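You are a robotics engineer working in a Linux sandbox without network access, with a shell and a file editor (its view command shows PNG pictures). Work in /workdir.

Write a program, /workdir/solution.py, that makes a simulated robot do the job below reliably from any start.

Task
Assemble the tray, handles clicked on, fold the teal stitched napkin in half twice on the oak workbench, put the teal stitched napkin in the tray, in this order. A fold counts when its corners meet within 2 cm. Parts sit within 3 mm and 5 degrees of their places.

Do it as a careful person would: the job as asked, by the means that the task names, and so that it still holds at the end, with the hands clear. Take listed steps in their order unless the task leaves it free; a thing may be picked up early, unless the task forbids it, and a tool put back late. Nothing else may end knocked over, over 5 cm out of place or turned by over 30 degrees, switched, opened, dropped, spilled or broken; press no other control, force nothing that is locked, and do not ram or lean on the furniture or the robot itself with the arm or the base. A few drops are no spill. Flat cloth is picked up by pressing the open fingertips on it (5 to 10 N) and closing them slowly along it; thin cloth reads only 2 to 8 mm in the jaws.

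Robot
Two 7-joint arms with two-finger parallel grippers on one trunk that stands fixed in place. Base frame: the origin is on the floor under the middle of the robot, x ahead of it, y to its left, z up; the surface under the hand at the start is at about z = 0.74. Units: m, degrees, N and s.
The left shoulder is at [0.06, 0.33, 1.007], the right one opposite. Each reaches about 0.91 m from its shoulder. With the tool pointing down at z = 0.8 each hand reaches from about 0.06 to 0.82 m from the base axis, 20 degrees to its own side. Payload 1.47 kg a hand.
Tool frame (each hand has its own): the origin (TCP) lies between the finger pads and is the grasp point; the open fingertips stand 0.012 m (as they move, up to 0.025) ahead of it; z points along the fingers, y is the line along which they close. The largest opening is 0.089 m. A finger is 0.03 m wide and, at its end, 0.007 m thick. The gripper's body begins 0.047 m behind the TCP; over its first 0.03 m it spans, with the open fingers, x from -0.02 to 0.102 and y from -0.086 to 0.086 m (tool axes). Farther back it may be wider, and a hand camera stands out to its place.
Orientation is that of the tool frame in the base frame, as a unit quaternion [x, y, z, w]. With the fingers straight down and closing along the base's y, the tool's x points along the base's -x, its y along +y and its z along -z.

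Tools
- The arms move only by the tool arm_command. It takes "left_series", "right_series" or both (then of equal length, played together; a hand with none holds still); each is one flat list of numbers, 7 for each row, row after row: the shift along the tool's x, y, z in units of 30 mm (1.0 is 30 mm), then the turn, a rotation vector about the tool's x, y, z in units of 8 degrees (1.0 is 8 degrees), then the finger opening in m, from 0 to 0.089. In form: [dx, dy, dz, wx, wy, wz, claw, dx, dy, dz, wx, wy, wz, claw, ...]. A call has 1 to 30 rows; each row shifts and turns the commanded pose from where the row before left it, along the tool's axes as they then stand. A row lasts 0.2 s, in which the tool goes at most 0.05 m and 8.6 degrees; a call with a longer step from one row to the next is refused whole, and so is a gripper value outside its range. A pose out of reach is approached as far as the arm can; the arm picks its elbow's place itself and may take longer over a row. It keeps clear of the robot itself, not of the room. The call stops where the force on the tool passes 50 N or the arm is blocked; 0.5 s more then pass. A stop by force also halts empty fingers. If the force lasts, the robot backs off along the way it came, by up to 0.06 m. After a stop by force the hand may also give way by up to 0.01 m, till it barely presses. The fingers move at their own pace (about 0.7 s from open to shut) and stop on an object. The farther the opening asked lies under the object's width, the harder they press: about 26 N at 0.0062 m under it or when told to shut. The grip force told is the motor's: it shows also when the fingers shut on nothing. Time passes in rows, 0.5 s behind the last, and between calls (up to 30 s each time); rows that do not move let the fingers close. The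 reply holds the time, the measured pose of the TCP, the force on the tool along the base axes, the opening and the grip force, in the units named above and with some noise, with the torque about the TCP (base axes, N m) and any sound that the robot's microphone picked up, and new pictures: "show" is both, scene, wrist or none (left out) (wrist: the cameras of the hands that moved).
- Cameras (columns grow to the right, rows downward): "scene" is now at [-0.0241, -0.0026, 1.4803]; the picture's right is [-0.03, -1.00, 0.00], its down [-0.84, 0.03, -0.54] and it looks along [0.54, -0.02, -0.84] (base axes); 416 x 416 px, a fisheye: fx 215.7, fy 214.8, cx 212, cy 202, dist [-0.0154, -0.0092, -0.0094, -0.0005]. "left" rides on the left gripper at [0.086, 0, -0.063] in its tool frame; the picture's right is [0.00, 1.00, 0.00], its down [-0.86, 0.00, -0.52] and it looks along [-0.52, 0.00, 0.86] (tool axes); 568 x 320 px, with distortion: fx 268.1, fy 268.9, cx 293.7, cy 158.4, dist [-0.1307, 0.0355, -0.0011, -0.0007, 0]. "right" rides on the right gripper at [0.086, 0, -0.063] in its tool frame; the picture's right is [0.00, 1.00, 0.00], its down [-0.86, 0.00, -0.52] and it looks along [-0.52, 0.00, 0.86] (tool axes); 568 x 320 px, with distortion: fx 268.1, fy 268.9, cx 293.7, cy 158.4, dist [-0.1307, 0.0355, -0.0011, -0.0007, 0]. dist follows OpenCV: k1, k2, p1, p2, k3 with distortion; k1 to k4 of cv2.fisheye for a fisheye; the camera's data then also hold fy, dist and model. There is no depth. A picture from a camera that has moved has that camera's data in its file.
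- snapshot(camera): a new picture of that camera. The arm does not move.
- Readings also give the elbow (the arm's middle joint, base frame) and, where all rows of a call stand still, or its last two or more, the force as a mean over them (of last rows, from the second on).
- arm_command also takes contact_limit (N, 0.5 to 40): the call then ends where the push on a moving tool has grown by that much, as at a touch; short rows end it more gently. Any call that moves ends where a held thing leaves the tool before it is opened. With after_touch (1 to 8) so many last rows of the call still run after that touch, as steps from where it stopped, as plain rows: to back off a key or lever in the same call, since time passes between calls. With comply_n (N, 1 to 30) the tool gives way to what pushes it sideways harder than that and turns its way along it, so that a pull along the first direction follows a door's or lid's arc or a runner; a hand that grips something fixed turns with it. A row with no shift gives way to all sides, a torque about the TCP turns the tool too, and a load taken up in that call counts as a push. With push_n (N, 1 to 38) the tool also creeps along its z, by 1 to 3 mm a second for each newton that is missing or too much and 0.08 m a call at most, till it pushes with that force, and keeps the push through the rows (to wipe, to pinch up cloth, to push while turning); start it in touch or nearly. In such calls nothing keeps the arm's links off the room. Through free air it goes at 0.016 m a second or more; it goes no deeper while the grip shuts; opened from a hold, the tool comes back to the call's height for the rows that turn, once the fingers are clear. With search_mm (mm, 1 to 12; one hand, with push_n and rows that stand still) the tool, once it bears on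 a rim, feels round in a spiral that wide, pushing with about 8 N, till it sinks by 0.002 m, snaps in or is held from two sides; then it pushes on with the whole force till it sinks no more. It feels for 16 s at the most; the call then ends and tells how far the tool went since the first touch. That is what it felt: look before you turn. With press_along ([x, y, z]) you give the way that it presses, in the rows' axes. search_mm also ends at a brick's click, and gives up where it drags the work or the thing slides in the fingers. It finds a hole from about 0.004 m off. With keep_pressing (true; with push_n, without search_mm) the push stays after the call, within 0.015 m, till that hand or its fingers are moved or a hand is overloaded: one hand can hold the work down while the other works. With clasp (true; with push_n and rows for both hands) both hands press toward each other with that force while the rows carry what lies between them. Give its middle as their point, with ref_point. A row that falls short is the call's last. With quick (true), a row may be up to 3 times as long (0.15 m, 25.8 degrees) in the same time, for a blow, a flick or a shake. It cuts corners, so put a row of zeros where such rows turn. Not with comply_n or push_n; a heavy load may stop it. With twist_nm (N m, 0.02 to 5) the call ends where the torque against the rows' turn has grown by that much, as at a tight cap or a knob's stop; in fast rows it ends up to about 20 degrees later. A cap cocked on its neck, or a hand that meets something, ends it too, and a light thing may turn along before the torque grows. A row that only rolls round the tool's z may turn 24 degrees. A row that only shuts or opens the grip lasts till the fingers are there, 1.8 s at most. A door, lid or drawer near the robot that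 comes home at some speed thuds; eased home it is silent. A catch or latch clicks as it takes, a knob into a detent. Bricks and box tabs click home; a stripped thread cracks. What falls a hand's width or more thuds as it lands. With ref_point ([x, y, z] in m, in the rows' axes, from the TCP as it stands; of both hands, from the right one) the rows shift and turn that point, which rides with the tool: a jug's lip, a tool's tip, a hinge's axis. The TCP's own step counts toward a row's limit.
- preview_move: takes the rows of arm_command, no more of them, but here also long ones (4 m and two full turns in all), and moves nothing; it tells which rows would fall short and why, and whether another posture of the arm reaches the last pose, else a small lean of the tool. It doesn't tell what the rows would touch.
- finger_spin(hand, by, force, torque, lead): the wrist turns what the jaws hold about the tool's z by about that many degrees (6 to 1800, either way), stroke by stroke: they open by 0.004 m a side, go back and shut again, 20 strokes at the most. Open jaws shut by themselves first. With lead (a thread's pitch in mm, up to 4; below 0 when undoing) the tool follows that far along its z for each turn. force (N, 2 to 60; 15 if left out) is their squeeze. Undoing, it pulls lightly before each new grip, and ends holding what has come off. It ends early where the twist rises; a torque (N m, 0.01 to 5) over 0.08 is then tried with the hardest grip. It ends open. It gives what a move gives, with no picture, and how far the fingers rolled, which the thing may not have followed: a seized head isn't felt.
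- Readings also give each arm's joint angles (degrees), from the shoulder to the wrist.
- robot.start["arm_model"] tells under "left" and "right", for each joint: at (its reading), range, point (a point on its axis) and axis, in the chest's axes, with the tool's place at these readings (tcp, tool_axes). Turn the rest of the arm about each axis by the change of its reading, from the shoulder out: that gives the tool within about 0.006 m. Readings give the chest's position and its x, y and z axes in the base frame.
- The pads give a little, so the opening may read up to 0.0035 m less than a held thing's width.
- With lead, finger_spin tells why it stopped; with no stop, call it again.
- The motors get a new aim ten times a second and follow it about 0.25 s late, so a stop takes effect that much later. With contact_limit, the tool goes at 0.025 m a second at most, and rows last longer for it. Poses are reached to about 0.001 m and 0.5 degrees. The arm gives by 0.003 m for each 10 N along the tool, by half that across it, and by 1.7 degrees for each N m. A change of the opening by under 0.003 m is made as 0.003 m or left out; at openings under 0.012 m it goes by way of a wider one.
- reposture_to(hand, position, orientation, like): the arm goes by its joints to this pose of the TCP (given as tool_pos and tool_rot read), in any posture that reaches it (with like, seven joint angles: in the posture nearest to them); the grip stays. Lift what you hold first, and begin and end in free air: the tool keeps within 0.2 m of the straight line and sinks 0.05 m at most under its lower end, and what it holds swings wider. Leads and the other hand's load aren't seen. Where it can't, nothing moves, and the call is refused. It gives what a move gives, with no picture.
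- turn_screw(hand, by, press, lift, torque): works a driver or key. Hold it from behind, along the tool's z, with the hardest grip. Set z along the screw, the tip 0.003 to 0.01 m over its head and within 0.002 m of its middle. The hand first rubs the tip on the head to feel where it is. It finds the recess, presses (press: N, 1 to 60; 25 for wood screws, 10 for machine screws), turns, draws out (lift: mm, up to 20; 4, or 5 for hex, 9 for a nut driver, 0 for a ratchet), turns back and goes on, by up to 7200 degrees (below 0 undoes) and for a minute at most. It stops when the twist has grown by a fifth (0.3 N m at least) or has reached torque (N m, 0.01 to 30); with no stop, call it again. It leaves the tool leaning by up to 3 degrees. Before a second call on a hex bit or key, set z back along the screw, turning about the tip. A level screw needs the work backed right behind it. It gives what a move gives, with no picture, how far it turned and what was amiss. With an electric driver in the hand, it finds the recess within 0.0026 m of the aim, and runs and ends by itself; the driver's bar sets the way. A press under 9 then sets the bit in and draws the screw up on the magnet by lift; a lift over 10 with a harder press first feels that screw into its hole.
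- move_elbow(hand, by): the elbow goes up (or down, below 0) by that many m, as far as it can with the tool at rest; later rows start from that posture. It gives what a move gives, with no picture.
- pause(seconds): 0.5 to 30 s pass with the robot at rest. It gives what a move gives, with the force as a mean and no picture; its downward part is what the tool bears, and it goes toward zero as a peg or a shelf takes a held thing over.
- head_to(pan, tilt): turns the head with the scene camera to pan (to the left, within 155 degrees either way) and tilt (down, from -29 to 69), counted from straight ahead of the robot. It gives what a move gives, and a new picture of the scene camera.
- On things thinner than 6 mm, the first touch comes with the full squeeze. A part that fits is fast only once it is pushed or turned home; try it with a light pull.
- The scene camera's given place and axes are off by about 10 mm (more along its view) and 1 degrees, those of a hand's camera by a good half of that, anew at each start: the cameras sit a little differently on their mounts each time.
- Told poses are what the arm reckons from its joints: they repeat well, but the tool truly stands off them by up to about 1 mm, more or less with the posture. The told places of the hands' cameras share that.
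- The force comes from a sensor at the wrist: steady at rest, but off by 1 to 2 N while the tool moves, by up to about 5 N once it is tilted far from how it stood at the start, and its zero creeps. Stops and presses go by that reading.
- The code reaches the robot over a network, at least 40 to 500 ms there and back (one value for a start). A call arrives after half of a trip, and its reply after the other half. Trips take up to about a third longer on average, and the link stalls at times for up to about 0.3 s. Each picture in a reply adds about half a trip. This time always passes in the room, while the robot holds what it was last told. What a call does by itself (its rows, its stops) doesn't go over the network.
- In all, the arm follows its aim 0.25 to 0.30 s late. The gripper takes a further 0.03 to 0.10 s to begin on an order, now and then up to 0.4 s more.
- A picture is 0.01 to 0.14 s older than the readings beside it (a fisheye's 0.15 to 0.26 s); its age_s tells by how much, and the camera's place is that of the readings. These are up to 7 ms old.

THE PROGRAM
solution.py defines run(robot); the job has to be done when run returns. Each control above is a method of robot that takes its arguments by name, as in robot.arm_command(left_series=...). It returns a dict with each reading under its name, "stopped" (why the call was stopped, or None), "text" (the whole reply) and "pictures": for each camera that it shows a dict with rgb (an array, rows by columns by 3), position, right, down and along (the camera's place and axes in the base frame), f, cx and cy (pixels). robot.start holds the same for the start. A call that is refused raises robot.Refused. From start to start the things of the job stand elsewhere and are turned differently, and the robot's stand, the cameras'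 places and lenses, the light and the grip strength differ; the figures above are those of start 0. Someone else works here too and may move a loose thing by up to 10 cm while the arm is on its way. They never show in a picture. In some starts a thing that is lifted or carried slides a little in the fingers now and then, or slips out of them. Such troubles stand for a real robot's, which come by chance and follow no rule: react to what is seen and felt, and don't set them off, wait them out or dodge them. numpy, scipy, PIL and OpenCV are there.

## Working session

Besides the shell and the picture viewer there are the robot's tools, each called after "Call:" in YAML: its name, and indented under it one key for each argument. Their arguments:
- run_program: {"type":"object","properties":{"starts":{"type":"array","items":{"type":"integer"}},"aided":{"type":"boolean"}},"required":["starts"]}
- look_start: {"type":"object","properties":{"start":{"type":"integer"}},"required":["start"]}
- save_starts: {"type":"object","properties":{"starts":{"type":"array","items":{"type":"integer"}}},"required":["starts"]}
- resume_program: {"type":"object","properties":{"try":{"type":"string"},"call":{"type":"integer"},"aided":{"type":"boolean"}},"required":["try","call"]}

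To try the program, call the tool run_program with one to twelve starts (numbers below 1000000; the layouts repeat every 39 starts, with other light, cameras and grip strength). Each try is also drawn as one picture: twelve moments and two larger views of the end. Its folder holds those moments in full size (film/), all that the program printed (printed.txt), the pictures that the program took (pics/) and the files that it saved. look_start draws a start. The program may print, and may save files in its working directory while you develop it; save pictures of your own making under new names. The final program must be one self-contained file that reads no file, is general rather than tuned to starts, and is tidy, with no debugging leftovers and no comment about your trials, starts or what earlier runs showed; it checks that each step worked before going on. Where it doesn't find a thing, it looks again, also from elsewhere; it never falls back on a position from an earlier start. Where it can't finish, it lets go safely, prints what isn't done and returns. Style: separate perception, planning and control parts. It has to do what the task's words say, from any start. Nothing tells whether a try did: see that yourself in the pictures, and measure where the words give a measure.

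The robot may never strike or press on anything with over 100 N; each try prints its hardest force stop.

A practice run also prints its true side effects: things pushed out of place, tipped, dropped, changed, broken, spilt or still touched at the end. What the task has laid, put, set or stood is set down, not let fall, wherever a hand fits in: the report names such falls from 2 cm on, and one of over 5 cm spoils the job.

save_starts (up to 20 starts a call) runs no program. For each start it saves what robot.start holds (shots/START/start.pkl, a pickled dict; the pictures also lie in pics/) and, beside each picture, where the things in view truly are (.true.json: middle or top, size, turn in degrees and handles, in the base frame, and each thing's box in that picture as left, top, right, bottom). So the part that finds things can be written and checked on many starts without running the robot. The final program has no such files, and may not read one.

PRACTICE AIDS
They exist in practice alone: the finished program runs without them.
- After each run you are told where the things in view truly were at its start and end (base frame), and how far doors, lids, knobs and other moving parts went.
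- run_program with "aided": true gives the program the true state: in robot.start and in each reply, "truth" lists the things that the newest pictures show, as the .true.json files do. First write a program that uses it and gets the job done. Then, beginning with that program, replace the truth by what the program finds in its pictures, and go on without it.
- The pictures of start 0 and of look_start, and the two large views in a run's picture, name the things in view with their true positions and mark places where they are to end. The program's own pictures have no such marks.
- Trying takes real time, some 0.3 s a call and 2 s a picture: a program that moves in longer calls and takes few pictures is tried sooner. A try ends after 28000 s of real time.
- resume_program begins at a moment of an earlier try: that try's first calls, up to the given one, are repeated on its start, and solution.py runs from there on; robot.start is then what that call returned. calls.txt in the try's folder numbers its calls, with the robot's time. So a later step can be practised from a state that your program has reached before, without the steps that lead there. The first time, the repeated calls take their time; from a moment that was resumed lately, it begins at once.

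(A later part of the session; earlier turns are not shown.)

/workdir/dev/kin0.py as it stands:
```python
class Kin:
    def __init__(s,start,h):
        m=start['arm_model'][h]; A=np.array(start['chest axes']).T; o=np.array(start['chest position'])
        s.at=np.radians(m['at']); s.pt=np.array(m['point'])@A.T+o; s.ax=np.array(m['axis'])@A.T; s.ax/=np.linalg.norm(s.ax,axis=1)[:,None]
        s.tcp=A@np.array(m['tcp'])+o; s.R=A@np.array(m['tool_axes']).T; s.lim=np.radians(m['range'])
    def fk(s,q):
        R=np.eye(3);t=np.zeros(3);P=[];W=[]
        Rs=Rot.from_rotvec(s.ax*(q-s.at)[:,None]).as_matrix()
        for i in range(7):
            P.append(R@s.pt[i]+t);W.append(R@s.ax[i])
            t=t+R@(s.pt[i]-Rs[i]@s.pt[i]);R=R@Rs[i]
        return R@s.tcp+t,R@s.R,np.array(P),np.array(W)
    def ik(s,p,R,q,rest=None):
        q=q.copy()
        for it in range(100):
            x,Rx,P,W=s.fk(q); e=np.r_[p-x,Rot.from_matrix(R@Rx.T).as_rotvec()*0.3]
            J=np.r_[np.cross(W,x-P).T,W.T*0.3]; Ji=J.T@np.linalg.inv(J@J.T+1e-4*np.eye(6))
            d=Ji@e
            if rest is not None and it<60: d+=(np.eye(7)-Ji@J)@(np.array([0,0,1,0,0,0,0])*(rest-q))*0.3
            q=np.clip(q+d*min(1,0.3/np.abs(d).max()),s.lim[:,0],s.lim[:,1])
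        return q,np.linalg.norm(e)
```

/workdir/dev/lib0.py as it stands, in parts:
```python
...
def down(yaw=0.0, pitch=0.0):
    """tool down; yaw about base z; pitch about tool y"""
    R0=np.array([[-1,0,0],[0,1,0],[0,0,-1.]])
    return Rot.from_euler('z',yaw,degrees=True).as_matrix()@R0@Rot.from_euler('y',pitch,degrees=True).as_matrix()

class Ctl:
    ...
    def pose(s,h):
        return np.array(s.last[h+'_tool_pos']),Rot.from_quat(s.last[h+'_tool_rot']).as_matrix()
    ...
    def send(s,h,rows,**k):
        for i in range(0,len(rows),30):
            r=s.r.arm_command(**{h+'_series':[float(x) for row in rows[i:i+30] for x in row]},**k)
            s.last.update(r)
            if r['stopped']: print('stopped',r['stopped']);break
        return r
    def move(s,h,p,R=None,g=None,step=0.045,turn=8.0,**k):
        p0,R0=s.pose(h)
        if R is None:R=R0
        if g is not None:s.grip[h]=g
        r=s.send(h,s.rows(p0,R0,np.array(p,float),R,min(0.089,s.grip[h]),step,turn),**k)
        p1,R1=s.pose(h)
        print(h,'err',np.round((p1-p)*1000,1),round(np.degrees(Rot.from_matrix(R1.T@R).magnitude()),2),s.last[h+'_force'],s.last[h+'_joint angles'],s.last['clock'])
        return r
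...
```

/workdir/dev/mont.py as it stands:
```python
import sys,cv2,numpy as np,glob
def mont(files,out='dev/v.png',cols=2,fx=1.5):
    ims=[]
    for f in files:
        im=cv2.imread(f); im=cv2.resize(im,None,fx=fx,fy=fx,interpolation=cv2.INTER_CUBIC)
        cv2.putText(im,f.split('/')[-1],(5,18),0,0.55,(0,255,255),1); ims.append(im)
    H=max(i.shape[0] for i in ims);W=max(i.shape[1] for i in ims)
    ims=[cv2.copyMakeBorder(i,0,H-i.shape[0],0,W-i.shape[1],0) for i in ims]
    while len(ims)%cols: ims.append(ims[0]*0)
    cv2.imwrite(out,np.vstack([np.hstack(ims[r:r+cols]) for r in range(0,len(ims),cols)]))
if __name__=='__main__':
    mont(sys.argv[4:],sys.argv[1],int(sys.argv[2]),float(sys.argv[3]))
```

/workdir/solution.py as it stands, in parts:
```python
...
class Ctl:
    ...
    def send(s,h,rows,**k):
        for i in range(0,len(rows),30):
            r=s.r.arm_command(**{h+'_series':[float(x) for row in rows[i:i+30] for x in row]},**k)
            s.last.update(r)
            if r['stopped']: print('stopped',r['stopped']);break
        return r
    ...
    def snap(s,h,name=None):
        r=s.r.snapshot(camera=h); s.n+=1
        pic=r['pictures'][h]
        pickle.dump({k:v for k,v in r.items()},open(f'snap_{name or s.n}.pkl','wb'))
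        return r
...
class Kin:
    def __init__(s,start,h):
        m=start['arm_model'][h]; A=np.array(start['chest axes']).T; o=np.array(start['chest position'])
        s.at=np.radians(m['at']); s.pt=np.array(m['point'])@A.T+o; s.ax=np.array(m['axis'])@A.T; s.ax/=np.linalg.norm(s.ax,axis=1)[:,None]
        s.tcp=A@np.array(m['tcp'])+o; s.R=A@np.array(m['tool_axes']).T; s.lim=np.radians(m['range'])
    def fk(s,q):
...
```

```bash
cd /workdir && cut -c1-330 runs/006_start0/printed.txt | head -48
```

```text
[ 1.48321988e+01  7.92255130e+00  3.82216979e-04  1.10237210e+02
 -1.58826060e-04  6.18472642e+01  1.48665122e+01] 3.805328477736129e-16
clock: 4.0
left_tool_pos: [0.4882, 0.217, 0.9948]
left_tool_rot: [-0.001, 1.0, 0.0, 0.001]
left_force: [-0.1, 0.8, 0.6]
left_ft_torque: [-0.12, -0.01, 0.0]
left_grip_width: 0.0887
left_finger_force: 0.1
left_joint angles: [96.2, -24.8, -71.4, 118.0, -24.8, 71.9, -145.2]
left_elbow: [0.121, 0.4321, 1.28]
right_tool_pos: [0.5498, -0.1999, 0.9493]
right_tool_rot: [1.0, -0.002, -0.002, 0.0]
right_force: [-0.1, -0.1, 0.1]
right_ft_torque: [0.02, -0.01, 0.01]
right_grip_width: 0.0887
right_finger_force: 0.1
right_joint angles: [20.0, 8.2, -5.5, 110.0, 1.0, 62.1, 14.3]
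right_elbow: [0.149, -0.3031, 1.29]
chest position: [-0.0002, -0.0001, 1.0071]
chest axes: [[1.0, 0.0, 0.0], [0.0, 1.0, 0.0], [0.0, 0.0, 1.0]]
head pan, tilt: [-1.9, 57.1]
a [0.5498, -0.1999, 0.9493] [1.0, -0.002, -0.002, 0.0] [ 0.6365 -0.1993  1.0116] [-0.002 -1.    -0.001] [-0.521   0.0019 -0.8536] [20.0, 8.2, -5.5, 110.0, 1.0, 62.1, 14.3] 4.0
right err [ 0.7 -0.3  0.5] 0.16 [0.0, 0.8, 0.1] [13.5, 21.1, -1.5, 109.6, 0.9, 49.4, 11.5] 5.4
b [0.5887, -0.2163, 0.8505] [1.0, 0.0, -0.001, -0.001] [ 0.6744 -0.2158  0.9121] [ 8.0e-04 -1.0e+00 -1.8e-03] [-0.5188  0.0011 -0.8549] [13.5, 21.1, -1.5, 109.6, 0.9, 49.4, 11.5] 5.4
pause [0.5883, -0.2161, 0.8505] [1.0, 0.001, 0.001, -0.001] [ 0.6744 -0.2154  0.913 ] [ 0.0016 -1.     -0.002 ] [-0.5165  0.0009 -0.8563] [13.5, 20.9, -1.5, 109.8, 0.8, 49.2, 11.5] 7.2
zero [0.5883, -0.2161, 0.8505] [1.0, 0.001, 0.001, -0.001] [ 0.6744 -0.2154  0.913 ] [ 0.0016 -1.     -0.002 ] [-0.5165  0.0009 -0.8563] [13.5, 20.9, -1.5, 109.8, 0.8, 49.2, 11.5] 8.1
zero [0.5883, -0.2161, 0.8505] [1.0, 0.001, 0.001, -0.001] [ 0.6744 -0.2154  0.913 ] [ 0.0016 -1.     -0.0021] [-0.5165  0.001  -0.8563] [13.5, 20.9, -1.5, 109.8, 0.8, 49.2, 11.5] 9.1
zero [0.5883, -0.2161, 0.8505] [1.0, 0.001, 0.001, -0.001] [ 0.6744 -0.2154  0.913 ] [ 0.0016 -1.     -0.002 ] [-0.5164  0.0009 -0.8563] [13.5, 20.9, -1.5, 109.8, 0.8, 49.2, 11.5] 10.1
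0.2y [0.5883, -0.2161, 0.8505] [1.0, 0.001, 0.001, -0.001] [ 0.6744 -0.2154  0.913 ] [ 0.0016 -1.     -0.0021] [-0.5165  0.001  -0.8563] [13.5, 20.9, -1.5, 109.8, 0.8, 49.2, 11.5] 11.1
0.2y [0.5883, -0.2161, 0.8505] [1.0, 0.001, 0.001, -0.001] [ 0.6744 -0.2154  0.913 ] [ 0.0016 -1.     -0.002 ] [-0.5164  0.0009 -0.8563] [13.5, 20.9, -1.5, 109.8, 0.8, 49.2, 11.5] 12.1
0.2y [0.5883, -0.2161, 0.8505] [1.0, 0.001, 0.001, -0.001] [ 0.6744 -0.2154  0.913 ] [ 0.0016 -1.     -0.0021] [-0.5165  0.001  -0.8563] [13.5, 20.9, -1.5, 109.8, 0.8, 49.2, 11.5] 13.0
0.2y [0.5883, -0.2161, 0.8505] [1.0, 0.001, 0.001, -0.001] [ 0.6744 -0.2154  0.913 ] [ 0.0016 -1.     -0.002 ] [-0.5164  0.0009 -0.8563] [13.5, 20.9, -1.5, 109.8, 0.8, 49.2, 11.5] 14.0
-0.2y [0.5883, -0.2161, 0.8505] [1.0, 0.001, 0.001, -0.001] [ 0.6744 -0.2154  0.913 ] [ 0.0016 -1.     -0.002 ] [-0.5165  0.0009 -0.8563] [13.5, 20.9, -1.5, 109.8, 0.8, 49.2, 11.5] 15.0
-0.2y [0.5883, -0.2161, 0.8505] [1.0, 0.001, 0.001, -0.001] [ 0.6744 -0.2154  0.913 ] [ 0.0016 -1.     -0.002 ] [-0.5165  0.0009 -0.8563] [13.5, 20.9, -1.5, 109.8, 0.8, 49.2, 11.5] 16.0
-0.2y [0.5883, -0.2161, 0.8505] [1.0, 0.001, 0.001, -0.001] [ 0.6744 -0.2154  0.913 ] [ 0.0016 -1.     -0.002 ] [-0.5165  0.0009 -0.8563] [13.5, 20.9, -1.5, 109.8, 0.8, 49.2, 11.5] 17.0
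-0.2y [0.5883, -0.2161, 0.8505] [1.0, 0.001, 0.001, -0.001] [ 0.6744 -0.2154  0.913 ] [ 0.0015 -1.     -0.002 ] [-0.5165  0.0009 -0.8563] [13.5, 20.9, -1.5, 109.8, 0.8, 49.2, 11.5] 17.9
0.1deg [0.5883, -0.2161, 0.8505] [1.0, 0.001, 0.001, -0.001] [ 0.6744 -0.2154  0.913 ] [ 0.0016 -1.     -0.0021] [-0.5165  0.001  -0.8563] [13.5, 20.9, -1.5, 109.8, 0.8, 49.2, 11.5] 18.9
0.1deg [0.5883, -0.2161, 0.8505] [1.0, 0.001, 0.001, -0.001] [ 0.6744 -0.2154  0.913 ] [ 0.0016 -1.     -0.002 ] [-0.5165  0.0009 -0.8563] [13.5, 20.9, -1.5, 109.8, 0.8, 49.2, 11.5] 19.9
0.1deg [0.5883, -0.2161, 0.8505] [1.0, 0.001, 0.001, -0.001] [ 0.6744 -0.2154  0.913 ] [ 0.0016 -1.     -0.002 ] [-0.5165  0.0009 -0.8563] [13.5, 20.9, -1.5, 109.8, 0.8, 49.2, 11.5] 20.9
0.1deg [0.5883, -0.2161, 0.8505] [1.0, 0.001, 0.001, -0.001] [ 0.6744 -0.2154  0.913 ] [ 0.0016 -1.     -0.0021] [-0.5165  0.001  -0.8563] [13.5, 20.9, -1.5, 109.8, 0.8, 49.2, 11.5] 21.9
-0.1deg [0.5883, -0.2161, 0.8505] [1.0, 0.001, 0.001, -0.001] [ 0.6744 -0.2154  0.913 ] [ 0.0016 -1.     -0.002 ] [-0.5165  0.0009 -0.8563] [13.5, 20.9, -1.5, 109.8, 0.8, 49.2, 11.5] 22.8
-0.1deg [0.5883, -0.2161, 0.8505] [1.0, 0.001, 0.001, -0.001] [ 0.6744 -0.2154  0.913 ] [ 0.0016 -1.     -0.002 ] [-0.5165  0.0009 -0.8563] [13.5, 20.9, -1.5, 109.8, 0.8, 49.2, 11.5] 23.8
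-0.1deg [0.5883, -0.2161, 0.8505] [1.0, 0.001, 0.001, -0.001] [ 0.6744 -0.2154  0.913 ] [ 0.0016 -1.     -0.002 ] [-0.5165  0.0009 -0.8563] [13.5, 20.9, -1.5, 109.8, 0.8, 49.2, 11.5] 24.8
{'stopped': None, 'text': 'right hand would fall short: row 1, 2 (row 1: joint 7 at its end (1 is at the shoulder); short by 0.0 m and 33.0 degrees; another posture of the arm reaches the last pose)', 'right hand would fall short': 'row 1, 2 (row 1: joint 7 at its end (1 is at the shoulder); short by 0.0 m and 33.0 degrees; anot
{'stopped': None, 'text': 'every row is in reach', 'every row is in reach': '', 'truth': [{'name': 'notched tray side', 'centre': [0.588, -0.17, 0.767], 'size': [0.196, 0.006, 0.042], 'yaw': 0.0, 'tilt': 0, 'foot_top_z': [0.746, 0.788]}, {'name': 'plain tray side', 'centre': [0.588, -0.216, 0.763], 'size': [0.196, 0.006, 0.034],
right err [ 0.2 -0.2  0.2] 0.2 [0.1, -0.1, 0.0] [29.9, 20.2, 5.2, 111.1, -2.3, 48.6, 36.2] 27.6
[-0.0001  0.0006  0.    ] [0.188, -0.251, 1.264]
```

```bash
cd /workdir && cat >> dev/lib0.py <<'E'
import builtins
_log=open('log.txt','w')
def print(*a,**k):
    builtins.print(*a,file=_log,flush=True,**k)
E
cat dev/lib0.py dev/kin0.py > solution.py; cat >> solution.py <<'E'
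def run(robot):
    c=Ctl(robot); h='right'
    K=Kin(robot.start,h)
    p=np.array([0.55,-0.2,0.95]);R=down(180)
    q,e=K.ik(p,R,np.radians([0,0,0,100,0,80,0.]),np.zeros(7))
    r=robot.reposture_to(hand=h,position=list(p),orientation=list(Rot.from_matrix(R).as_quat()),like=list(np.degrees(q))); c.last.update(r)
    p=np.array([0.588,-0.216,0.85])
    def show(tag):
        x,Rx=c.pose(h)
        print(tag,np.round((x-p)*1000,1),np.round(np.degrees(Rot.from_matrix(Rx@R.T).as_rotvec()),2),c.last[h+'_joint angles'],c.last['clock'])
    g=0.089
    c.move(h,p,R); show('b')
    for i in range(3):
        c.last.update(robot.pause(seconds=0.5)); show('pause')
    for d,n in((0.2,10),(0.5,5),(-0.5,8),(1,3),(-1,3),(2,2),(-2,2)):
        for i in range(n):
            c.send(h,[[0,d/30,0,0,0,0,g]]); show(f'{d}y')
    for d,n in((0.5,4),(-1,3),(2,2)):
        for i in range(n):
            c.send(h,[[d/30,0,0,0,0,0,g]]); show(f'{d}x')
    for d,n in((0.2,5),(-0.5,3),(1,2)):
        for i in range(n):
            c.send(h,[[0,0,0,0,0,d/8,g]]); show(f'{d}deg')
    for k in range(4):
        c.send(h,[[0,0,-10/30,0,0,0,g],[0,0,5/30,0,0,0,g],[0,0,5/30,0,0,0,g]]+[[0,0,0,0,0,0,g]]*3); show('updown')
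    for k in range(4):
        c.send(h,[[0,0.3/30,-10/30,0,0,0,g],[0,0,5/30,0,0,0,g],[0,0,5/30,0,0,0,g]]+[[0,0,0,0,0,0,g]]*3); show('updown+0.3y')
    for k in range(4):
        c.send(h,[[0,5/30,0,0,0,0,g],[0,-5/30,0,0,0,0,g]]+[[0,0,0,0,0,0,g]]*3); show('sideandback')
E
```

```text
(no output)
```

Call:
run_program:
  starts: [0]

```text
start 0: the program ran to its end; ended at 74 s after 69 calls; force stops 0; side effects: none; picture: runs/007_start0/film.png
truly, at the start (base frame, m): notched tray side middle [0.588, -0.17, 0.767], turned 0.0 degrees; plain tray side middle [0.588, -0.216, 0.763], turned 0.0 degrees; notched tray side middle [0.588, -0.262, 0.767], turned 0.0 degrees; plain tray side middle [0.588, -0.308, 0.763], turned 0.0 degrees; brass handle middle [0.738, -0.337, 0.744], turned -130.0 degrees; brass handle middle [0.463, -0.348, 0.748], turned -152.0 degrees; teal stitched napkin middle [0.542, 0.271, 0.741], its own corners [[0.634, 0.118, 0.741], [0.694, 0.354, 0.742], [0.456, 0.418, 0.741], [0.395, 0.182, 0.743]], 100% lying open; oak workbench top [0.598, -0.34, 0.74], turned -90.0 degrees; tray top [0.588, -0.025, 0.754], turned -90.0 degrees; tray parts board middle [0.588, -0.16, 0.751], turned -90.0 degrees; napkin tray middle [0.588, -0.025, 0.75], turned -90.0 degrees
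truly, at the end (base frame, m): notched tray side middle [0.588, -0.17, 0.767], turned 0.0 degrees; plain tray side middle [0.588, -0.216, 0.763], turned 0.0 degrees; notched tray side middle [0.588, -0.262, 0.767], turned 0.0 degrees; plain tray side middle [0.588, -0.308, 0.763], turned 0.0 degrees; brass handle middle [0.738, -0.337, 0.744], turned -130.0 degrees; brass handle middle [0.463, -0.348, 0.748], turned -152.0 degrees; teal stitched napkin middle [0.542, 0.271, 0.741], its own corners [[0.634, 0.118, 0.741], [0.694, 0.354, 0.742], [0.456, 0.418, 0.741], [0.395, 0.182, 0.743]], 100% lying open; oak workbench top [0.598, -0.34, 0.74], turned -90.0 degrees; tray top [0.588, -0.025, 0.754], turned -90.0 degrees; tray parts board middle [0.588, -0.16, 0.751], turned -90.0 degrees; napkin tray middle [0.588, -0.025, 0.75], turned -90.0 degrees
```

```bash
cd /workdir && cat $(ls -d runs/*/ | tail -1)log.txt
```

```text
right err [0.8 0.1 0.8] 0.11 [0.2, 0.1, 0.4] [13.0, 21.0, -0.9, 109.5, 0.5, 49.4, 11.8] 5.3
b [0.8 0.1 0.8] [0.   0.   0.11] [13.0, 21.0, -0.9, 109.5, 0.5, 49.4, 11.8] 5.3
pause [0.4 0.1 0.9] [-0.   -0.11  0.11] [13.1, 20.9, -1.0, 109.7, 0.4, 49.2, 11.8] 6.4
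pause [0.4 0.1 0.9] [-0.   -0.11  0.11] [13.1, 20.9, -1.0, 109.7, 0.4, 49.2, 11.8] 7.5
pause [0.5 0.1 0.9] [-0.   -0.11  0.11] [13.1, 20.9, -1.0, 109.7, 0.4, 49.2, 11.8] 8.5
0.2y [0.5 0.1 0.9] [-0.   -0.11  0.11] [13.1, 20.9, -1.0, 109.7, 0.4, 49.2, 11.8] 9.4
0.2y [0.5 0.1 0.9] [-0.   -0.11  0.11] [13.1, 20.9, -1.0, 109.7, 0.4, 49.2, 11.8] 10.2
0.2y [0.5 0.1 0.9] [-0.   -0.11  0.11] [13.1, 20.9, -1.0, 109.7, 0.4, 49.2, 11.8] 11.1
0.2y [ 0.  -0.8  1.1] [-0.   -0.11  0.11] [13.0, 20.9, -1.0, 109.8, 0.4, 49.2, 11.7] 11.9
0.2y [ 0.  -0.7  1.1] [-0.   -0.11  0.11] [13.0, 20.9, -1.0, 109.8, 0.4, 49.2, 11.7] 12.8
0.2y [ 0.  -0.7  1.1] [-0.   -0.11  0.11] [13.0, 20.9, -1.0, 109.8, 0.4, 49.2, 11.7] 13.6
0.2y [ 0.  -0.7  1.1] [-0.   -0.11  0.11] [13.0, 20.9, -1.0, 109.8, 0.4, 49.2, 11.7] 14.5
0.2y [ 0.  -0.7  1.1] [-0.   -0.11  0.11] [13.0, 20.9, -1.0, 109.8, 0.4, 49.2, 11.7] 15.3
0.2y [ 0.4 -2.1  1. ] [-0.   -0.11  0.11] [12.9, 20.8, -1.0, 109.9, 0.5, 49.2, 11.6] 16.1
0.2y [ 0.4 -2.   1. ] [-0.   -0.11  0.11] [12.9, 20.8, -1.0, 109.9, 0.5, 49.2, 11.6] 17.0
0.5y [ 0.4 -2.   1. ] [-0.   -0.11  0.11] [12.9, 20.8, -1.0, 109.9, 0.5, 49.2, 11.6] 17.8
0.5y [ 0.3 -3.   1.1] [-0.   -0.11  0.11] [12.8, 20.8, -1.1, 109.9, 0.5, 49.1, 11.5] 18.7
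0.5y [ 0.3 -2.8  1.1] [-0.   -0.11  0.11] [12.9, 20.8, -1.1, 109.9, 0.5, 49.2, 11.5] 19.5
0.5y [ 0.  -4.1  0.9] [-0.   -0.11  0.11] [12.8, 20.8, -1.1, 110.0, 0.5, 49.1, 11.4] 20.4
0.5y [ 0.  -3.9  1. ] [-0.   -0.11  0.11] [12.8, 20.7, -1.1, 110.0, 0.5, 49.1, 11.4] 21.2
-0.5y [ 0.  -3.9  0.9] [-0.   -0.11  0.11] [12.8, 20.8, -1.1, 110.0, 0.5, 49.1, 11.4] 22.1
-0.5y [ 0.  -3.9  0.9] [-0.   -0.11  0.11] [12.8, 20.7, -1.1, 110.0, 0.5, 49.1, 11.4] 22.9
-0.5y [ 0.1 -2.8  1.2] [-0.   -0.11  0.11] [12.9, 20.8, -1.0, 109.9, 0.5, 49.2, 11.5] 23.8
-0.5y [ 0.1 -2.9  1.1] [-0.   -0.11  0.11] [12.9, 20.8, -1.0, 109.9, 0.5, 49.2, 11.5] 24.6
-0.5y [ 0.4 -1.9  1.1] [-0.   -0.11  0.11] [12.9, 20.8, -1.0, 109.9, 0.4, 49.2, 11.6] 25.4
-0.5y [ 0.4 -2.   1. ] [-0.   -0.11  0.11] [12.9, 20.8, -1.0, 109.9, 0.5, 49.2, 11.6] 26.3
-0.5y [ 0.3 -0.8  1. ] [-0.   -0.11  0.11] [13.0, 20.9, -1.0, 109.8, 0.4, 49.2, 11.7] 27.1
-0.5y [ 0.3 -0.9  0.9] [-0.   -0.11  0.11] [13.0, 20.9, -1.0, 109.8, 0.4, 49.2, 11.7] 28.0
1y [ 0.3 -0.9  1. ] [-0.   -0.11  0.11] [13.0, 20.9, -1.0, 109.8, 0.4, 49.2, 11.7] 28.8
1y [ 0.3 -2.   1. ] [-0.   -0.11  0.11] [12.9, 20.8, -1.0, 109.9, 0.5, 49.2, 11.6] 29.7
1y [ 0.2 -3.   1.3] [-0.   -0.11  0.11] [12.8, 20.8, -1.0, 109.9, 0.5, 49.2, 11.5] 30.5
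-1y [ 0.2 -2.8  1.3] [-0.   -0.11  0.11] [12.8, 20.8, -1.0, 109.9, 0.5, 49.2, 11.5] 31.4
-1y [ 0.3 -1.7  1.4] [-0.   -0.11  0.11] [12.9, 20.8, -1.0, 109.8, 0.4, 49.2, 11.6] 32.2
-1y [ 0.2 -0.6  1.1] [-0.   -0.11  0.11] [13.0, 20.9, -1.0, 109.8, 0.4, 49.2, 11.7] 33.1
2y [ 0.3 -2.4  1. ] [-0.   -0.11  0.11] [12.9, 20.8, -1.0, 109.9, 0.5, 49.2, 11.5] 33.9
2y [ 1.1 -4.8  1. ] [-0.   -0.11  0.11] [12.7, 20.9, -1.1, 109.8, 0.5, 49.2, 11.3] 34.8
-2y [ 0.1 -2.3  1. ] [-0.   -0.11  0.11] [12.9, 20.8, -1.0, 109.9, 0.4, 49.2, 11.5] 35.6
-2y [ 0.3 -0.4  1.2] [-0.   -0.11  0.11] [13.0, 20.9, -1.0, 109.8, 0.4, 49.2, 11.7] 36.5
0.5x [ 1.4 -0.7  1. ] [-0.   -0.11  0.11] [13.0, 21.1, -1.0, 109.5, 0.4, 49.3, 11.7] 37.3
0.5x [ 1.5 -0.6  1.2] [-0.   -0.11  0.11] [13.0, 21.1, -1.0, 109.5, 0.4, 49.3, 11.7] 38.1
0.5x [ 2.3 -0.6  1. ] [-0.   -0.11  0.11] [13.0, 21.2, -1.0, 109.3, 0.4, 49.4, 11.7] 39.0
0.5x [ 2.3 -0.5  1.2] [-0.   -0.11  0.11] [13.0, 21.2, -1.0, 109.3, 0.4, 49.4, 11.7] 39.8
-1x [ 1.3 -0.7  1.2] [-0.   -0.23  0.11] [13.0, 21.0, -1.0, 109.5, 0.4, 49.3, 11.7] 40.7
-1x [ 0.5 -0.5  1.2] [-0.   -0.23  0.11] [13.0, 20.9, -1.0, 109.8, 0.4, 49.2, 11.7] 41.5
-1x [-0.8 -0.4  1.2] [-0.   -0.23  0.11] [13.0, 20.7, -0.9, 110.0, 0.4, 49.1, 11.8] 42.4
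2x [ 1.2 -0.5  0.9] [-0.   -0.11  0.11] [13.0, 21.1, -1.0, 109.5, 0.4, 49.3, 11.7] 43.2
2x [ 3.3 -0.7  0.9] [-0.   -0.11  0.11] [12.9, 21.4, -1.0, 109.0, 0.4, 49.5, 11.7] 44.1
0.2deg [ 3.3 -0.6  1.1] [-0.   -0.11  0.11] [12.9, 21.4, -1.0, 109.0, 0.4, 49.5, 11.7] 44.9
0.2deg [ 3.3 -0.6  1. ] [-0.   -0.11  0.11] [12.9, 21.4, -1.0, 109.0, 0.4, 49.5, 11.7] 45.8
0.2deg [ 3.3 -0.6  1. ] [-0.   -0.11 -0.46] [13.0, 21.4, -1.1, 109.0, 0.5, 49.5, 12.1] 46.6
0.2deg [ 3.3 -0.6  1. ] [-0.   -0.11 -0.46] [13.0, 21.4, -1.0, 109.0, 0.5, 49.5, 12.1] 47.4
0.2deg [ 3.3 -0.7  1. ] [-0.   -0.11 -0.92] [13.1, 21.4, -1.1, 109.0, 0.5, 49.5, 12.6] 48.3
-0.5deg [ 3.2 -0.7  1. ] [-0.   -0.11 -0.46] [13.0, 21.4, -1.0, 109.0, 0.5, 49.5, 12.1] 49.1
-0.5deg [ 3.2 -0.6  1. ] [-0.   -0.11  0.11] [12.9, 21.4, -1.0, 109.0, 0.4, 49.5, 11.7] 50.0
-0.5deg [ 3.2 -0.6  0.9] [-0.   -0.11  0.57] [12.9, 21.4, -0.9, 109.0, 0.4, 49.5, 11.2] 50.8
1deg [ 3.2 -0.6  0.9] [-0.   -0.11 -0.11] [13.0, 21.4, -1.0, 109.0, 0.5, 49.5, 11.8] 51.7
1deg [ 3.2 -0.7  0.9] [-0.   -0.11 -1.15] [13.1, 21.4, -1.1, 109.0, 0.5, 49.5, 12.8] 52.5
updown [ 4.  -0.3  0.9] [-0.   -0.11 -1.15] [13.1, 21.5, -1.1, 108.8, 0.5, 49.5, 12.8] 54.4
updown [ 3.8 -0.4  0.9] [-0.   -0.11 -1.15] [13.0, 21.5, -1.1, 108.9, 0.5, 49.5, 12.8] 56.2
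updown [ 3.6 -0.4  1.1] [-0.   -0.11 -1.15] [13.0, 21.4, -1.1, 108.9, 0.5, 49.5, 12.8] 58.1
updown [ 3.5 -0.3  1.1] [-0.   -0.11 -1.15] [13.0, 21.4, -1.1, 108.9, 0.5, 49.5, 12.8] 59.9
updown+0.3y [ 3.4 -0.5  0.6] [-0.   -0.11 -1.15] [13.0, 21.4, -1.0, 109.0, 0.5, 49.4, 12.8] 61.8
updown+0.3y [ 3.5 -0.7  1. ] [-0.   -0.11 -1.15] [13.0, 21.4, -1.0, 109.0, 0.5, 49.5, 12.8] 63.6
updown+0.3y [ 3.4 -1.   0.6] [-0.   -0.11 -1.15] [12.9, 21.4, -1.0, 109.1, 0.5, 49.4, 12.8] 65.5
updown+0.3y [ 3.9 -1.   0.7] [-0.   -0.11 -1.15] [12.9, 21.5, -1.0, 108.9, 0.5, 49.5, 12.8] 67.3
sideandback [ 3.9 -1.7  0.7] [-0.   -0.11 -1.15] [12.8, 21.5, -1.0, 108.9, 0.5, 49.5, 12.7] 69.0
sideandback [ 3.7 -1.6  0.7] [-0.   -0.11 -1.15] [12.8, 21.5, -1.0, 109.0, 0.5, 49.5, 12.7] 70.6
sideandback [ 3.4 -1.4  0.7] [-0.   -0.11 -1.15] [12.8, 21.4, -1.0, 109.0, 0.4, 49.4, 12.7] 72.2
sideandback [ 3.5 -1.8  0.7] [-0.   -0.11 -1.15] [12.8, 21.4, -1.0, 109.0, 0.4, 49.5, 12.7] 73.9
```

```bash
mkdir -p /workdir/src && cd /workdir && cat > src/00_head.py <<'E'
"""Assemble the napkin tray, click its handles on, fold the napkin twice and lay it in the tray."""
import cv2
import numpy as np
from scipy.ndimage import map_coordinates
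from scipy.optimize import least_squares
from scipy.spatial.transform import Rotation

MM = 0.001
X, Y, Z = np.eye(3)


class Failed(Exception):
    """A step did not work out."""


# ======================================================================================
# Geometry
# ======================================================================================
def unit(v):
    return np.asarray(v, float) / np.linalg.norm(v)


def turn(axis, degrees):
    return Rotation.from_rotvec(unit(axis) * np.radians(degrees)).as_matrix()


def rotation(vector):
    return cv2.Rodrigues(np.asarray(vector, float))[0]


def rotation_vector(matrix):
    return Rotation.from_matrix(matrix).as_rotvec()


def wrap(degrees):
    return (degrees + 180.0) % 360.0 - 180.0


def heading(v):
    return np.degrees(np.arctan2(v[1], v[0]))


def direction(degrees):
    return np.array([np.cos(np.radians(degrees)), np.sin(np.radians(degrees)), 0.0])


class Pose:
    """A rigid frame: position p and axes R (columns)."""

    def __init__(self, p=(0, 0, 0), R=np.eye(3)):
        self.p, self.R = np.array(p, float), np.array(R, float)

    def __matmul__(self, other):
        return Pose(self.p + self.R @ other.p, self.R @ other.R)

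    def __call__(self, points):
        return np.asarray(points, float) @ self.R.T + self.p

    def inv(self):
        return Pose(-self.R.T @ self.p, self.R.T)

    def shifted(self, shift):
        return Pose(self.p + shift, self.R)

    def turned(self, axis, degrees, about=None):
        about = self.p if about is None else about
        R = turn(axis, degrees)
        return Pose(about + R @ (self.p - about), R @ self.R)

    def nudged(self, six):
        """This pose after a small shift and turn given in its own axes."""
        return self @ Pose(six[:3], rotation(six[3:6]))


def tool_axes(facing, pitch=0.0):
    """Fingers down, the camera's side towards `facing`; pitch swings the fingertips that way."""
    return turn(Z, facing) @ np.diag([1.0, -1.0, -1.0]) @ turn(Y, pitch)
E
cat > src/50_control.py <<'E'


# ======================================================================================
# Control
# ======================================================================================
class Arm:
    """One arm: its readings, its reach, and straight or piecewise moves of the tool."""

    OPEN = 0.089
    WRIST_BACK, WRIST_OFFSET, STRETCH = 0.247, 0.076, 0.6485

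    def __init__(self, robot, hand, readings):
        self.robot, self.hand, self.readings = robot, hand, readings
        self.opening = min(self.OPEN, self.read("grip_width"))
        model = readings["arm_model"][hand]
        chest = Pose(readings["chest position"], np.array(readings["chest axes"]).T)
        self.shoulder = chest(model["point"][0])
        self.zero_angles = np.radians(model["at"])
        self.joint_points = chest(model["point"])
        self.joint_axes = np.array([unit(chest.R @ a) for a in model["axis"]])
        self.zero_tool = chest @ Pose(model["tcp"], np.array(model["tool_axes"]).T)
        self.limits = np.radians(model["range"])
        self.heard = ""

    def read(self, name):
        return self.readings[f"{self.hand}_{name}"]

    @property
    def pose(self):
        return Pose(self.read("tool_pos"), Rotation.from_quat(self.read("tool_rot")).as_matrix())

    @property
    def force(self):
        return np.array(self.read("force"))

    @property
    def width(self):
        return self.read("grip_width")

    def spare_reach(self, pose):
        """How much farther the arm could stretch at this pose of the tool (m)."""
        v = pose.p - self.WRIST_BACK * pose.R[:, 2] - self.shoulder
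        along = v @ pose.R[:, 2]
        across = np.sqrt(max(v @ v - along ** 2, 0.0)) - self.WRIST_OFFSET
        return self.STRETCH - np.hypot(along, across)

    def wrist_roll(self, pose):
        """The tool's turn away from facing straight out from the shoulder (degrees)."""
        wrist = pose.p - self.WRIST_BACK * pose.R[:, 2]
        return wrap(self._split(pose.R)[0] - heading(wrist - self.shoulder))

    @staticmethod
    def _split(R):
        """Axes as (facing, lean): the upright tool's heading and the turn that leans it."""
        axis = np.cross(-Z, R[:, 2])
        lean = axis * np.arctan2(np.linalg.norm(axis), -R[2, 2]) / max(np.linalg.norm(axis), 1e-9)
        return heading(rotation(lean).T @ R[:, 0]), lean

    def _forward(self, angles):
        frame, points, axes = Pose(), [], []
        for point, axis, angle in zip(self.joint_points, self.joint_axes, angles - self.zero_angles):
            points.append(frame(point))
            axes.append(frame.R @ axis)
            R = rotation(axis * angle)
            frame = frame @ Pose(point - R @ point, R)
        return frame @ self.zero_tool, np.array(points), np.array(axes)

    def _elbow_up_angles(self, goal):
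        angles = np.radians([0.0, 0.0, 0.0, 100.0, 0.0, 80.0, 0.0])
        for _ in range(80):
            tool, points, axes = self._forward(angles)
            error = np.r_[goal.p - tool.p, 0.3 * rotation_vector(goal.R @ tool.R.T)]
            J = np.r_[np.cross(axes, tool.p - points).T, 0.3 * axes.T]
            J[:, 2] = 0.0
            step = J.T @ np.linalg.solve(J @ J.T + 1e-4 * np.eye(6), error)
            angles = np.clip(angles + step * min(1.0, 0.3 / max(np.abs(step).max(), 1e-9)), *self.limits.T)
        return np.degrees(angles)

    def call(self, control, **arguments):
        reply = getattr(self.robot, control)(**arguments)
        self.readings.update(reply)
        self.heard = reply["text"]
        return reply

    def reposture(self, goal):
        """Go to the pose with the elbow up and the wrist in the middle of its range."""
        self.call("reposture_to", hand=self.hand, position=goal.p.tolist(),
                  orientation=Rotation.from_matrix(goal.R).as_quat().tolist(),
                  like=self._elbow_up_angles(goal).tolist())

    def between(self, a, b, step, turn_step=7.5):
        """Poses from a (left out) to b; the wrist goes the way round that keeps it in range."""
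        (facing, lean_a), (facing_b, lean_b) = self._split(a.R), self._split(b.R)
        swing = self.wrist_roll(b) - self.wrist_roll(a)
        swing += wrap(facing_b - facing - swing)
        angle = np.hypot(swing, np.degrees(np.linalg.norm(lean_b - lean_a))) * 1.1
        count = int(max(1, np.ceil(np.linalg.norm(b.p - a.p) / step), np.ceil(angle / turn_step)))
        return [Pose(a.p + t * (b.p - a.p), rotation(lean_a + t * (lean_b - lean_a)) @ tool_axes(facing + t * swing))
                for t in np.arange(1, count + 1) / count]

    def rows(self, poses, start=None):
        last, rows = start or self.pose, []
        for pose in poses:
            change = last.inv() @ pose
            rows.append([*(change.p / 0.03), *(np.degrees(rotation_vector(change.R)) / 8.0), self.opening])
            last = pose
        return rows

    def still(self, count):
        return [[0.0] * 6 + [self.opening] for _ in range(count)]

    def play(self, rows, **options):
        """Run the rows; gives why they were stopped, or None."""
        for first in range(0, len(rows), 30):
            series = [float(value) for row in rows[first:first + 30] for value in row]
            stopped = self.call("arm_command", **{f"{self.hand}_series": series}, **options)["stopped"]
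            if stopped:
                return stopped
        return None

    def move(self, *goals, step=0.04, rest=0, **options):
        poses = [self.pose]
        for goal in goals:
            poses += self.between(poses[-1], goal, step)
        return self.play(self.rows(poses[1:]) + self.still(rest), **options)

    def jog(self, shift, **options):
        return self.move(self.pose.shifted(shift), **options)

    def grip(self, opening, rest=1):
        self.opening = float(np.clip(opening, 0.0, self.OPEN))
        return self.play(self.still(rest))

    def look(self):
        return self.call("snapshot", camera=self.hand)["pictures"][self.hand]
E
cat > dev/devtools.py <<'E'

# ---- development only ----
import builtins, pickle, time, os
_log=open('log.txt','w')
def print(*a,**k):
    builtins.print(*a,file=_log,flush=True,**k)
def truth(rd,name):
    return [t for t in rd['truth'] if t['name']==name]
def save(name,obj):
    pickle.dump(obj,open(name+'.pkl','wb'))
def mm(v): return np.round(np.asarray(v)*1000,2)
def dg(v): return np.round(np.degrees(v),2)
E
cat > dev/x_calib.py <<'E'
def run(robot):
    rd=dict(robot.start); R=Arm(robot,'right',rd); L=Arm(robot,'left',rd)
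    T=np.array(truth(rd,'tray')[0]['top']); 
    L.reposture(Pose([0.40,0.50,1.0],tool_axes(25)))
    R.reposture(Pose([0.40,-0.50,1.0],tool_axes(-25)))
    r=R.call('head_to',pan=0,tilt=55); save('scene',r['pictures']['scene'])
    out=[]
    def view(target,dist,facing,pitch,roll=0):
        A=tool_axes(facing,pitch)@turn(X,roll)
        g=Pose(target-A@np.array([-0.52,0,0.855])*dist-A@np.array([0.086,0,-0.063]),A)
        if R.spare_reach(g)<0.005: print('skip',facing,pitch,R.spare_reach(g)); return
        s=R.move(g,rest=3); p=R.look(); out.append(p)
        print(facing,pitch,s,mm(R.pose.p-g.p),dg(rotation_vector(R.pose.R@g.R.T)),R.read('joint angles'),round(R.spare_reach(g),3))
    view(T+[0,-0.15,0],0.36,0,30)
    view(T+[0,-0.05,0],0.26,0,30)
    view(T+[0,0,0],0.20,0,30)
    view(T+[-0.02,0,0],0.20,0,10)
    view(T+[0,0,0],0.22,90,30)
    view(T+[0,0,0],0.22,60,20)
    view(T+[0,0,0],0.24,140,0)
    view(T+[0,0,0],0.24,-60,0)
    view(T+[0,0,0],0.24,-120,-10)
    view(T+[0,0,0],0.24,0,50)
    view(T+[0,-0.22,0],0.24,0,30)
    view(T+[0,-0.35,0],0.24,0,30)
    save('views',dict(T=T,pics=out,truth=rd['truth']))
E
cat > dev/build.sh <<'E'
#!/bin/bash
# usage: build.sh [experiment.py]
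cd /workdir
if [ -z "$1" ]; then cat src/*.py > solution.py; else cat src/*.py dev/devtools.py "$@" > solution.py; fi
cat src/*.py > dev/sol.py
python3 -m py_compile solution.py
E
chmod +x dev/build.sh; dev/build.sh dev/x_calib.py
```

```text
(no output)
```

Call:
run_program:
  starts: [0,9,24,22]
  aided: true

```text
start 0: the program ran to its end; ended at 50 s after 28 calls; force stops 0; side effects: none; picture: runs/008_start0/film.png
truly, at the start (base frame, m): notched tray side middle [0.588, -0.17, 0.767], turned 0.0 degrees; plain tray side middle [0.588, -0.216, 0.763], turned 0.0 degrees; notched tray side middle [0.588, -0.262, 0.767], turned 0.0 degrees; plain tray side middle [0.588, -0.308, 0.763], turned 0.0 degrees; brass handle middle [0.738, -0.337, 0.744], turned -130.0 degrees; brass handle middle [0.463, -0.348, 0.748], turned -152.0 degrees; teal stitched napkin middle [0.542, 0.271, 0.741], its own corners [[0.634, 0.118, 0.741], [0.694, 0.354, 0.742], [0.456, 0.418, 0.741], [0.395, 0.182, 0.743]], 100% lying open; oak workbench top [0.598, -0.34, 0.74], turned -90.0 degrees; tray top [0.588, -0.025, 0.754], turned -90.0 degrees; tray parts board middle [0.588, -0.16, 0.751], turned -90.0 degrees; napkin tray middle [0.588, -0.025, 0.75], turned -90.0 degrees
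truly, at the end (base frame, m): notched tray side middle [0.588, -0.17, 0.767], turned 0.0 degrees; plain tray side middle [0.588, -0.216, 0.763], turned 0.0 degrees; notched tray side middle [0.588, -0.262, 0.767], turned 0.0 degrees; plain tray side middle [0.588, -0.308, 0.763], turned 0.0 degrees; brass handle middle [0.738, -0.337, 0.744], turned -130.0 degrees; brass handle middle [0.463, -0.348, 0.748], turned -152.0 degrees; teal stitched napkin middle [0.542, 0.271, 0.741], its own corners [[0.634, 0.118, 0.741], [0.694, 0.354, 0.742], [0.456, 0.418, 0.741], [0.395, 0.182, 0.743]], 100% lying open; oak workbench top [0.598, -0.34, 0.74], turned -90.0 degrees; tray top [0.588, -0.025, 0.754], turned -90.0 degrees; tray parts board middle [0.588, -0.16, 0.751], turned -90.0 degrees; napkin tray middle [0.588, -0.025, 0.75], turned -90.0 degrees

start 9: the program ran to its end; ended at 50 s after 28 calls; force stops 0; side effects: none; picture: runs/008_start9/film.png
truly, at the start (base frame, m): notched tray side middle [0.638, -0.17, 0.767], turned 0.0 degrees; plain tray side middle [0.638, -0.216, 0.763], turned 0.0 degrees; notched tray side middle [0.638, -0.262, 0.767], turned 0.0 degrees; plain tray side middle [0.638, -0.308, 0.763], turned 0.0 degrees; brass handle middle [0.679, -0.122, 0.758], turned -66.0 degrees; brass handle middle [0.636, -0.13, 0.756], turned -69.0 degrees; teal stitched napkin middle [0.619, 0.284, 0.741], its own corners [[0.781, 0.207, 0.741], [0.7, 0.438, 0.742], [0.466, 0.359, 0.741], [0.547, 0.128, 0.743]], 100% lying open; oak workbench top [0.648, -0.34, 0.74], turned -90.0 degrees; tray top [0.638, -0.025, 0.754], turned -90.0 degrees; napkin tray middle [0.638, -0.025, 0.75], turned -90.0 degrees; tray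 parts board middle [0.638, -0.16, 0.751], turned -90.0 degrees
truly, at the end (base frame, m): notched tray side middle [0.638, -0.17, 0.767], turned 0.0 degrees; plain tray side middle [0.638, -0.216, 0.763], turned 0.0 degrees; notched tray side middle [0.638, -0.262, 0.767], turned 0.0 degrees; plain tray side middle [0.638, -0.308, 0.763], turned 0.0 degrees; brass handle middle [0.679, -0.122, 0.758], turned -66.0 degrees; brass handle middle [0.636, -0.13, 0.756], turned -69.0 degrees; teal stitched napkin middle [0.619, 0.284, 0.741], its own corners [[0.781, 0.207, 0.741], [0.7, 0.438, 0.742], [0.466, 0.359, 0.741], [0.547, 0.128, 0.743]], 100% lying open; oak workbench top [0.648, -0.34, 0.74], turned -90.0 degrees; tray top [0.638, -0.025, 0.754], turned -90.0 degrees; tray parts board middle [0.638, -0.16, 0.751], turned -90.0 degrees; napkin tray middle [0.638, -0.025, 0.75], turned -90.0 degrees

start 24: the program ran to its end; ended at 46 s after 23 calls; force stops 0; side effects: none; picture: runs/008_start24/film.png
truly, at the start (base frame, m): notched tray side middle [0.688, -0.12, 0.767], turned 0.0 degrees; plain tray side middle [0.688, -0.166, 0.763], turned 0.0 degrees; notched tray side middle [0.688, -0.212, 0.767], turned 0.0 degrees; plain tray side middle [0.688, -0.258, 0.763], turned 0.0 degrees; brass handle middle [0.737, -0.443, 0.744], turned -126.0 degrees; brass handle middle [0.594, -0.145, 0.75], turned -5.0 degrees; teal stitched napkin middle [0.624, 0.328, 0.741], its own corners [[0.778, 0.239, 0.741], [0.718, 0.475, 0.742], [0.478, 0.415, 0.741], [0.539, 0.179, 0.743]], 100% lying open; oak workbench top [0.698, -0.29, 0.74], turned -90.0 degrees; tray top [0.688, 0.025, 0.754], turned -90.0 degrees; napkin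 tray middle [0.688, 0.025, 0.75], turned -90.0 degrees
truly, at the end (base frame, m): notched tray side middle [0.688, -0.12, 0.767], turned 0.0 degrees; plain tray side middle [0.688, -0.166, 0.763], turned 0.0 degrees; notched tray side middle [0.688, -0.212, 0.767], turned 0.0 degrees; plain tray side middle [0.688, -0.258, 0.763], turned 0.0 degrees; brass handle middle [0.737, -0.443, 0.744], turned -126.0 degrees; brass handle middle [0.594, -0.145, 0.75], turned -5.0 degrees; teal stitched napkin middle [0.624, 0.328, 0.741], its own corners [[0.778, 0.239, 0.741], [0.718, 0.475, 0.742], [0.478, 0.415, 0.741], [0.539, 0.179, 0.743]], 100% lying open; oak workbench top [0.698, -0.29, 0.74], turned -90.0 degrees; tray top [0.688, 0.025, 0.754], turned -90.0 degrees; tray parts board middle [0.688, -0.11, 0.751], turned -90.0 degrees; napkin tray middle [0.688, 0.025, 0.75], turned -90.0 degrees

start 22: the program ran to its end; ended at 55 s after 28 calls; force stops 0; side effects: none; picture: runs/008_start22/film.png
truly, at the start (base frame, m): notched tray side middle [0.588, -0.32, 0.767], turned 0.0 degrees; plain tray side middle [0.588, -0.366, 0.763], turned 0.0 degrees; notched tray side middle [0.588, -0.412, 0.767], turned 0.0 degrees; plain tray side middle [0.588, -0.458, 0.763], turned 0.0 degrees; brass handle middle [0.666, -0.487, 0.75], turned -1.0 degrees; brass handle middle [0.491, -0.508, 0.75], turned -82.0 degrees; teal stitched napkin middle [0.551, 0.112, 0.741], its own corners [[0.685, -0.008, 0.741], [0.673, 0.236, 0.742], [0.426, 0.227, 0.741], [0.438, -0.017, 0.743]], 100% lying open; oak workbench top [0.598, -0.49, 0.74], turned -90.0 degrees; tray top [0.588, -0.175, 0.754], turned -90.0 degrees; napkin tray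 middle [0.588, -0.175, 0.75], turned -90.0 degrees; tray parts board middle [0.588, -0.31, 0.751], turned -90.0 degrees
truly, at the end (base frame, m): notched tray side middle [0.588, -0.32, 0.767], turned 0.0 degrees; plain tray side middle [0.588, -0.366, 0.763], turned 0.0 degrees; notched tray side middle [0.588, -0.412, 0.767], turned 0.0 degrees; plain tray side middle [0.588, -0.458, 0.763], turned 0.0 degrees; brass handle middle [0.666, -0.487, 0.75], turned -1.0 degrees; brass handle middle [0.491, -0.508, 0.75], turned -82.0 degrees; teal stitched napkin middle [0.551, 0.112, 0.741], its own corners [[0.685, -0.008, 0.741], [0.673, 0.236, 0.742], [0.426, 0.227, 0.741], [0.438, -0.017, 0.743]], 100% lying open; oak workbench top [0.598, -0.49, 0.74], turned -90.0 degrees; tray top [0.588, -0.175, 0.754], turned -90.0 degrees; tray parts board middle [0.588, -0.31, 0.751], turned -90.0 degrees; napkin tray middle [0.588, -0.175, 0.75], turned -90.0 degrees
```

```bash
cd /workdir; for d in $(ls -d runs/*/ | tail -4); do echo $d; cat ${d}log.txt; done | head -30; d=$(ls -d runs/*/ | tail -2 | head -1);  python3 dev/mont.py dev/v.png 3 1 $(ls ${d}pics/*right.png | tail -n +2)
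```

```text
runs/008_start0/
0 30 None [-0.24  0.6   0.9 ] [ 0.28 -0.02 -0.16] [-11.2, -12.0, 30.0, 130.9, -7.1, 31.3, 25.1] 0.265
0 30 None [ 0.04 -0.4  -0.16] [-0.39  0.09  0.13] [-9.7, 8.4, 40.0, 126.5, -46.0, 27.6, 66.2] 0.259
0 30 None [ 0.31  0.2  -0.33] [ 0.19 -0.02  0.17] [-0.7, 21.9, 36.9, 119.9, -64.9, 30.8, 85.4] 0.24
0 10 None [-0.17 -0.1   0.32] [ 0.03 -0.1  -0.34] [-6.4, 32.1, 45.3, 103.7, -37.4, 49.7, 56.9] 0.16
90 30 None [ 0.4  -0.25  0.16] [0.08 0.19 0.22] [-42.2, 58.6, 75.9, 106.1, -38.4, 47.1, -48.0] 0.171
60 20 None [-0.65  0.24 -0.37] [-0.19 -0.03 -0.23] [-31.4, 39.9, 65.5, 110.7, -40.2, 38.9, -7.9] 0.188
140 0 None [-0.08 -0.54  0.1 ] [0.15 0.07 0.23] [-14.5, 51.5, 70.5, 87.9, -49.4, 76.1, -78.8] 0.109
-60 0 None [ 0.1  1.1 -0. ] [0.16 0.04 0.1 ] [0.1, 35.8, 35.1, 85.6, -21.6, 65.5, 99.1] 0.096
-120 -10 None [ 0.25 -0.42  0.1 ] [-0.14 -0.16  0.21] [-3.6, 18.1, 30.6, 113.1, -5.2, 42.9, 148.6] 0.189
0 50 None [0.49 0.6  0.27] [-0.06 -0.05 -0.15] [17.6, 10.3, 24.2, 132.0, -97.3, 34.0, 125.1] 0.316
0 30 None [-1.2  -1.   -0.65] [ 0.25 -0.13 -0.05] [0.7, -1.9, 7.1, 144.4, -24.9, 8.4, 31.8] 0.331
0 30 None [0.5  0.2  0.25] [-0.19 -0.02 -0.17] [2.9, -2.8, -7.0, 146.0, 12.7, 7.0, -16.4] 0.338
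runs/008_start22/
0 30 None [-0.74  0.5  -0.4 ] [-0.11  0.34 -0.03] [-11.8, -16.1, 12.2, 136.8, 5.7, 29.4, -3.5] 0.293
0 30 None [1.34 0.1  0.34] [ 0.25 -0.16 -0.05] [-17.7, -4.2, 29.4, 142.4, -18.5, 12.3, 29.4] 0.321
0 30 None [-0.19 -0.5  -0.63] [-0.3  -0.27 -0.2 ] [-15.4, 8.9, 29.9, 136.5, -62.4, 12.7, 71.9] 0.317
0 10 None [-0.57 -0.2   0.22] [-0.11  0.13 -0.01] [-22.5, 17.3, 41.8, 121.1, -23.5, 38.6, 34.6] 0.225
90 30 None [ 1.    0.55 -0.04] [ 0.1  -0.1   0.06] [-59.5, 47.1, 72.5, 112.3, -19.3, 48.5, -72.9] 0.189
60 20 None [-0.35 -1.06 -0.37] [0.47 0.3  0.3 ] [-53.0, 27.3, 66.9, 122.5, -16.1, 34.2, -39.2] 0.231
140 0 None [-0.08  0.76  0.1 ] [-0.44 -0.21 -0.24] [-39.0, 35.6, 70.3, 107.4, -38.0, 64.7, -94.1] 0.175
-60 0 None [ 0.6 -0.1  0.1] [0.16 0.04 0.1 ] [-14.4, 24.1, 31.1, 101.0, -14.1, 58.8, 81.8] 0.145
-120 -10 None [ 0.25 -0.12  0.1 ] [0.01 0.06 0.14] [-15.6, 9.2, 25.2, 122.6, 5.6, 42.8, 125.0] 0.229
0 50 None [-0.01  0.2   0.57] [-0.16 -0.05 -0.2 ] [-16.5, -3.1, 36.4, 144.6, -124.5, 17.2, 140.3] 0.406
0 30 None [-0.1   0.1  -0.05] [ 0.19 -0.13  0.17] [42.5, -3.8, -49.8, 145.7, 11.2, 7.0, -18.8] 0.335
0 30 None [-0.6  -0.   -0.15] [-0.19  0.34 -0.17] [37.1, 8.1, -59.2, 133.3, 51.2, 21.4, -64.9] 0.294
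runs/008_start24/
0 30 None [-0.94  0.4   0.3 ] [-0.22 -0.27 -0.06] [-1.4, 11.5, 24.7, 106.1, -26.2, 37.7, 38.9] 0.165
0 30 None [-0.96  0.1   0.54] [ 0.11 -0.02  0.03] [10.6, 26.8, 22.3, 100.5, -44.4, 34.8, 61.2] 0.151
0 30 None [0.61 0.3  0.67] [ 0.08 -0.02  0.14] [18.8, 36.8, 18.3, 93.9, -50.7, 33.9, 70.0] 0.131
```

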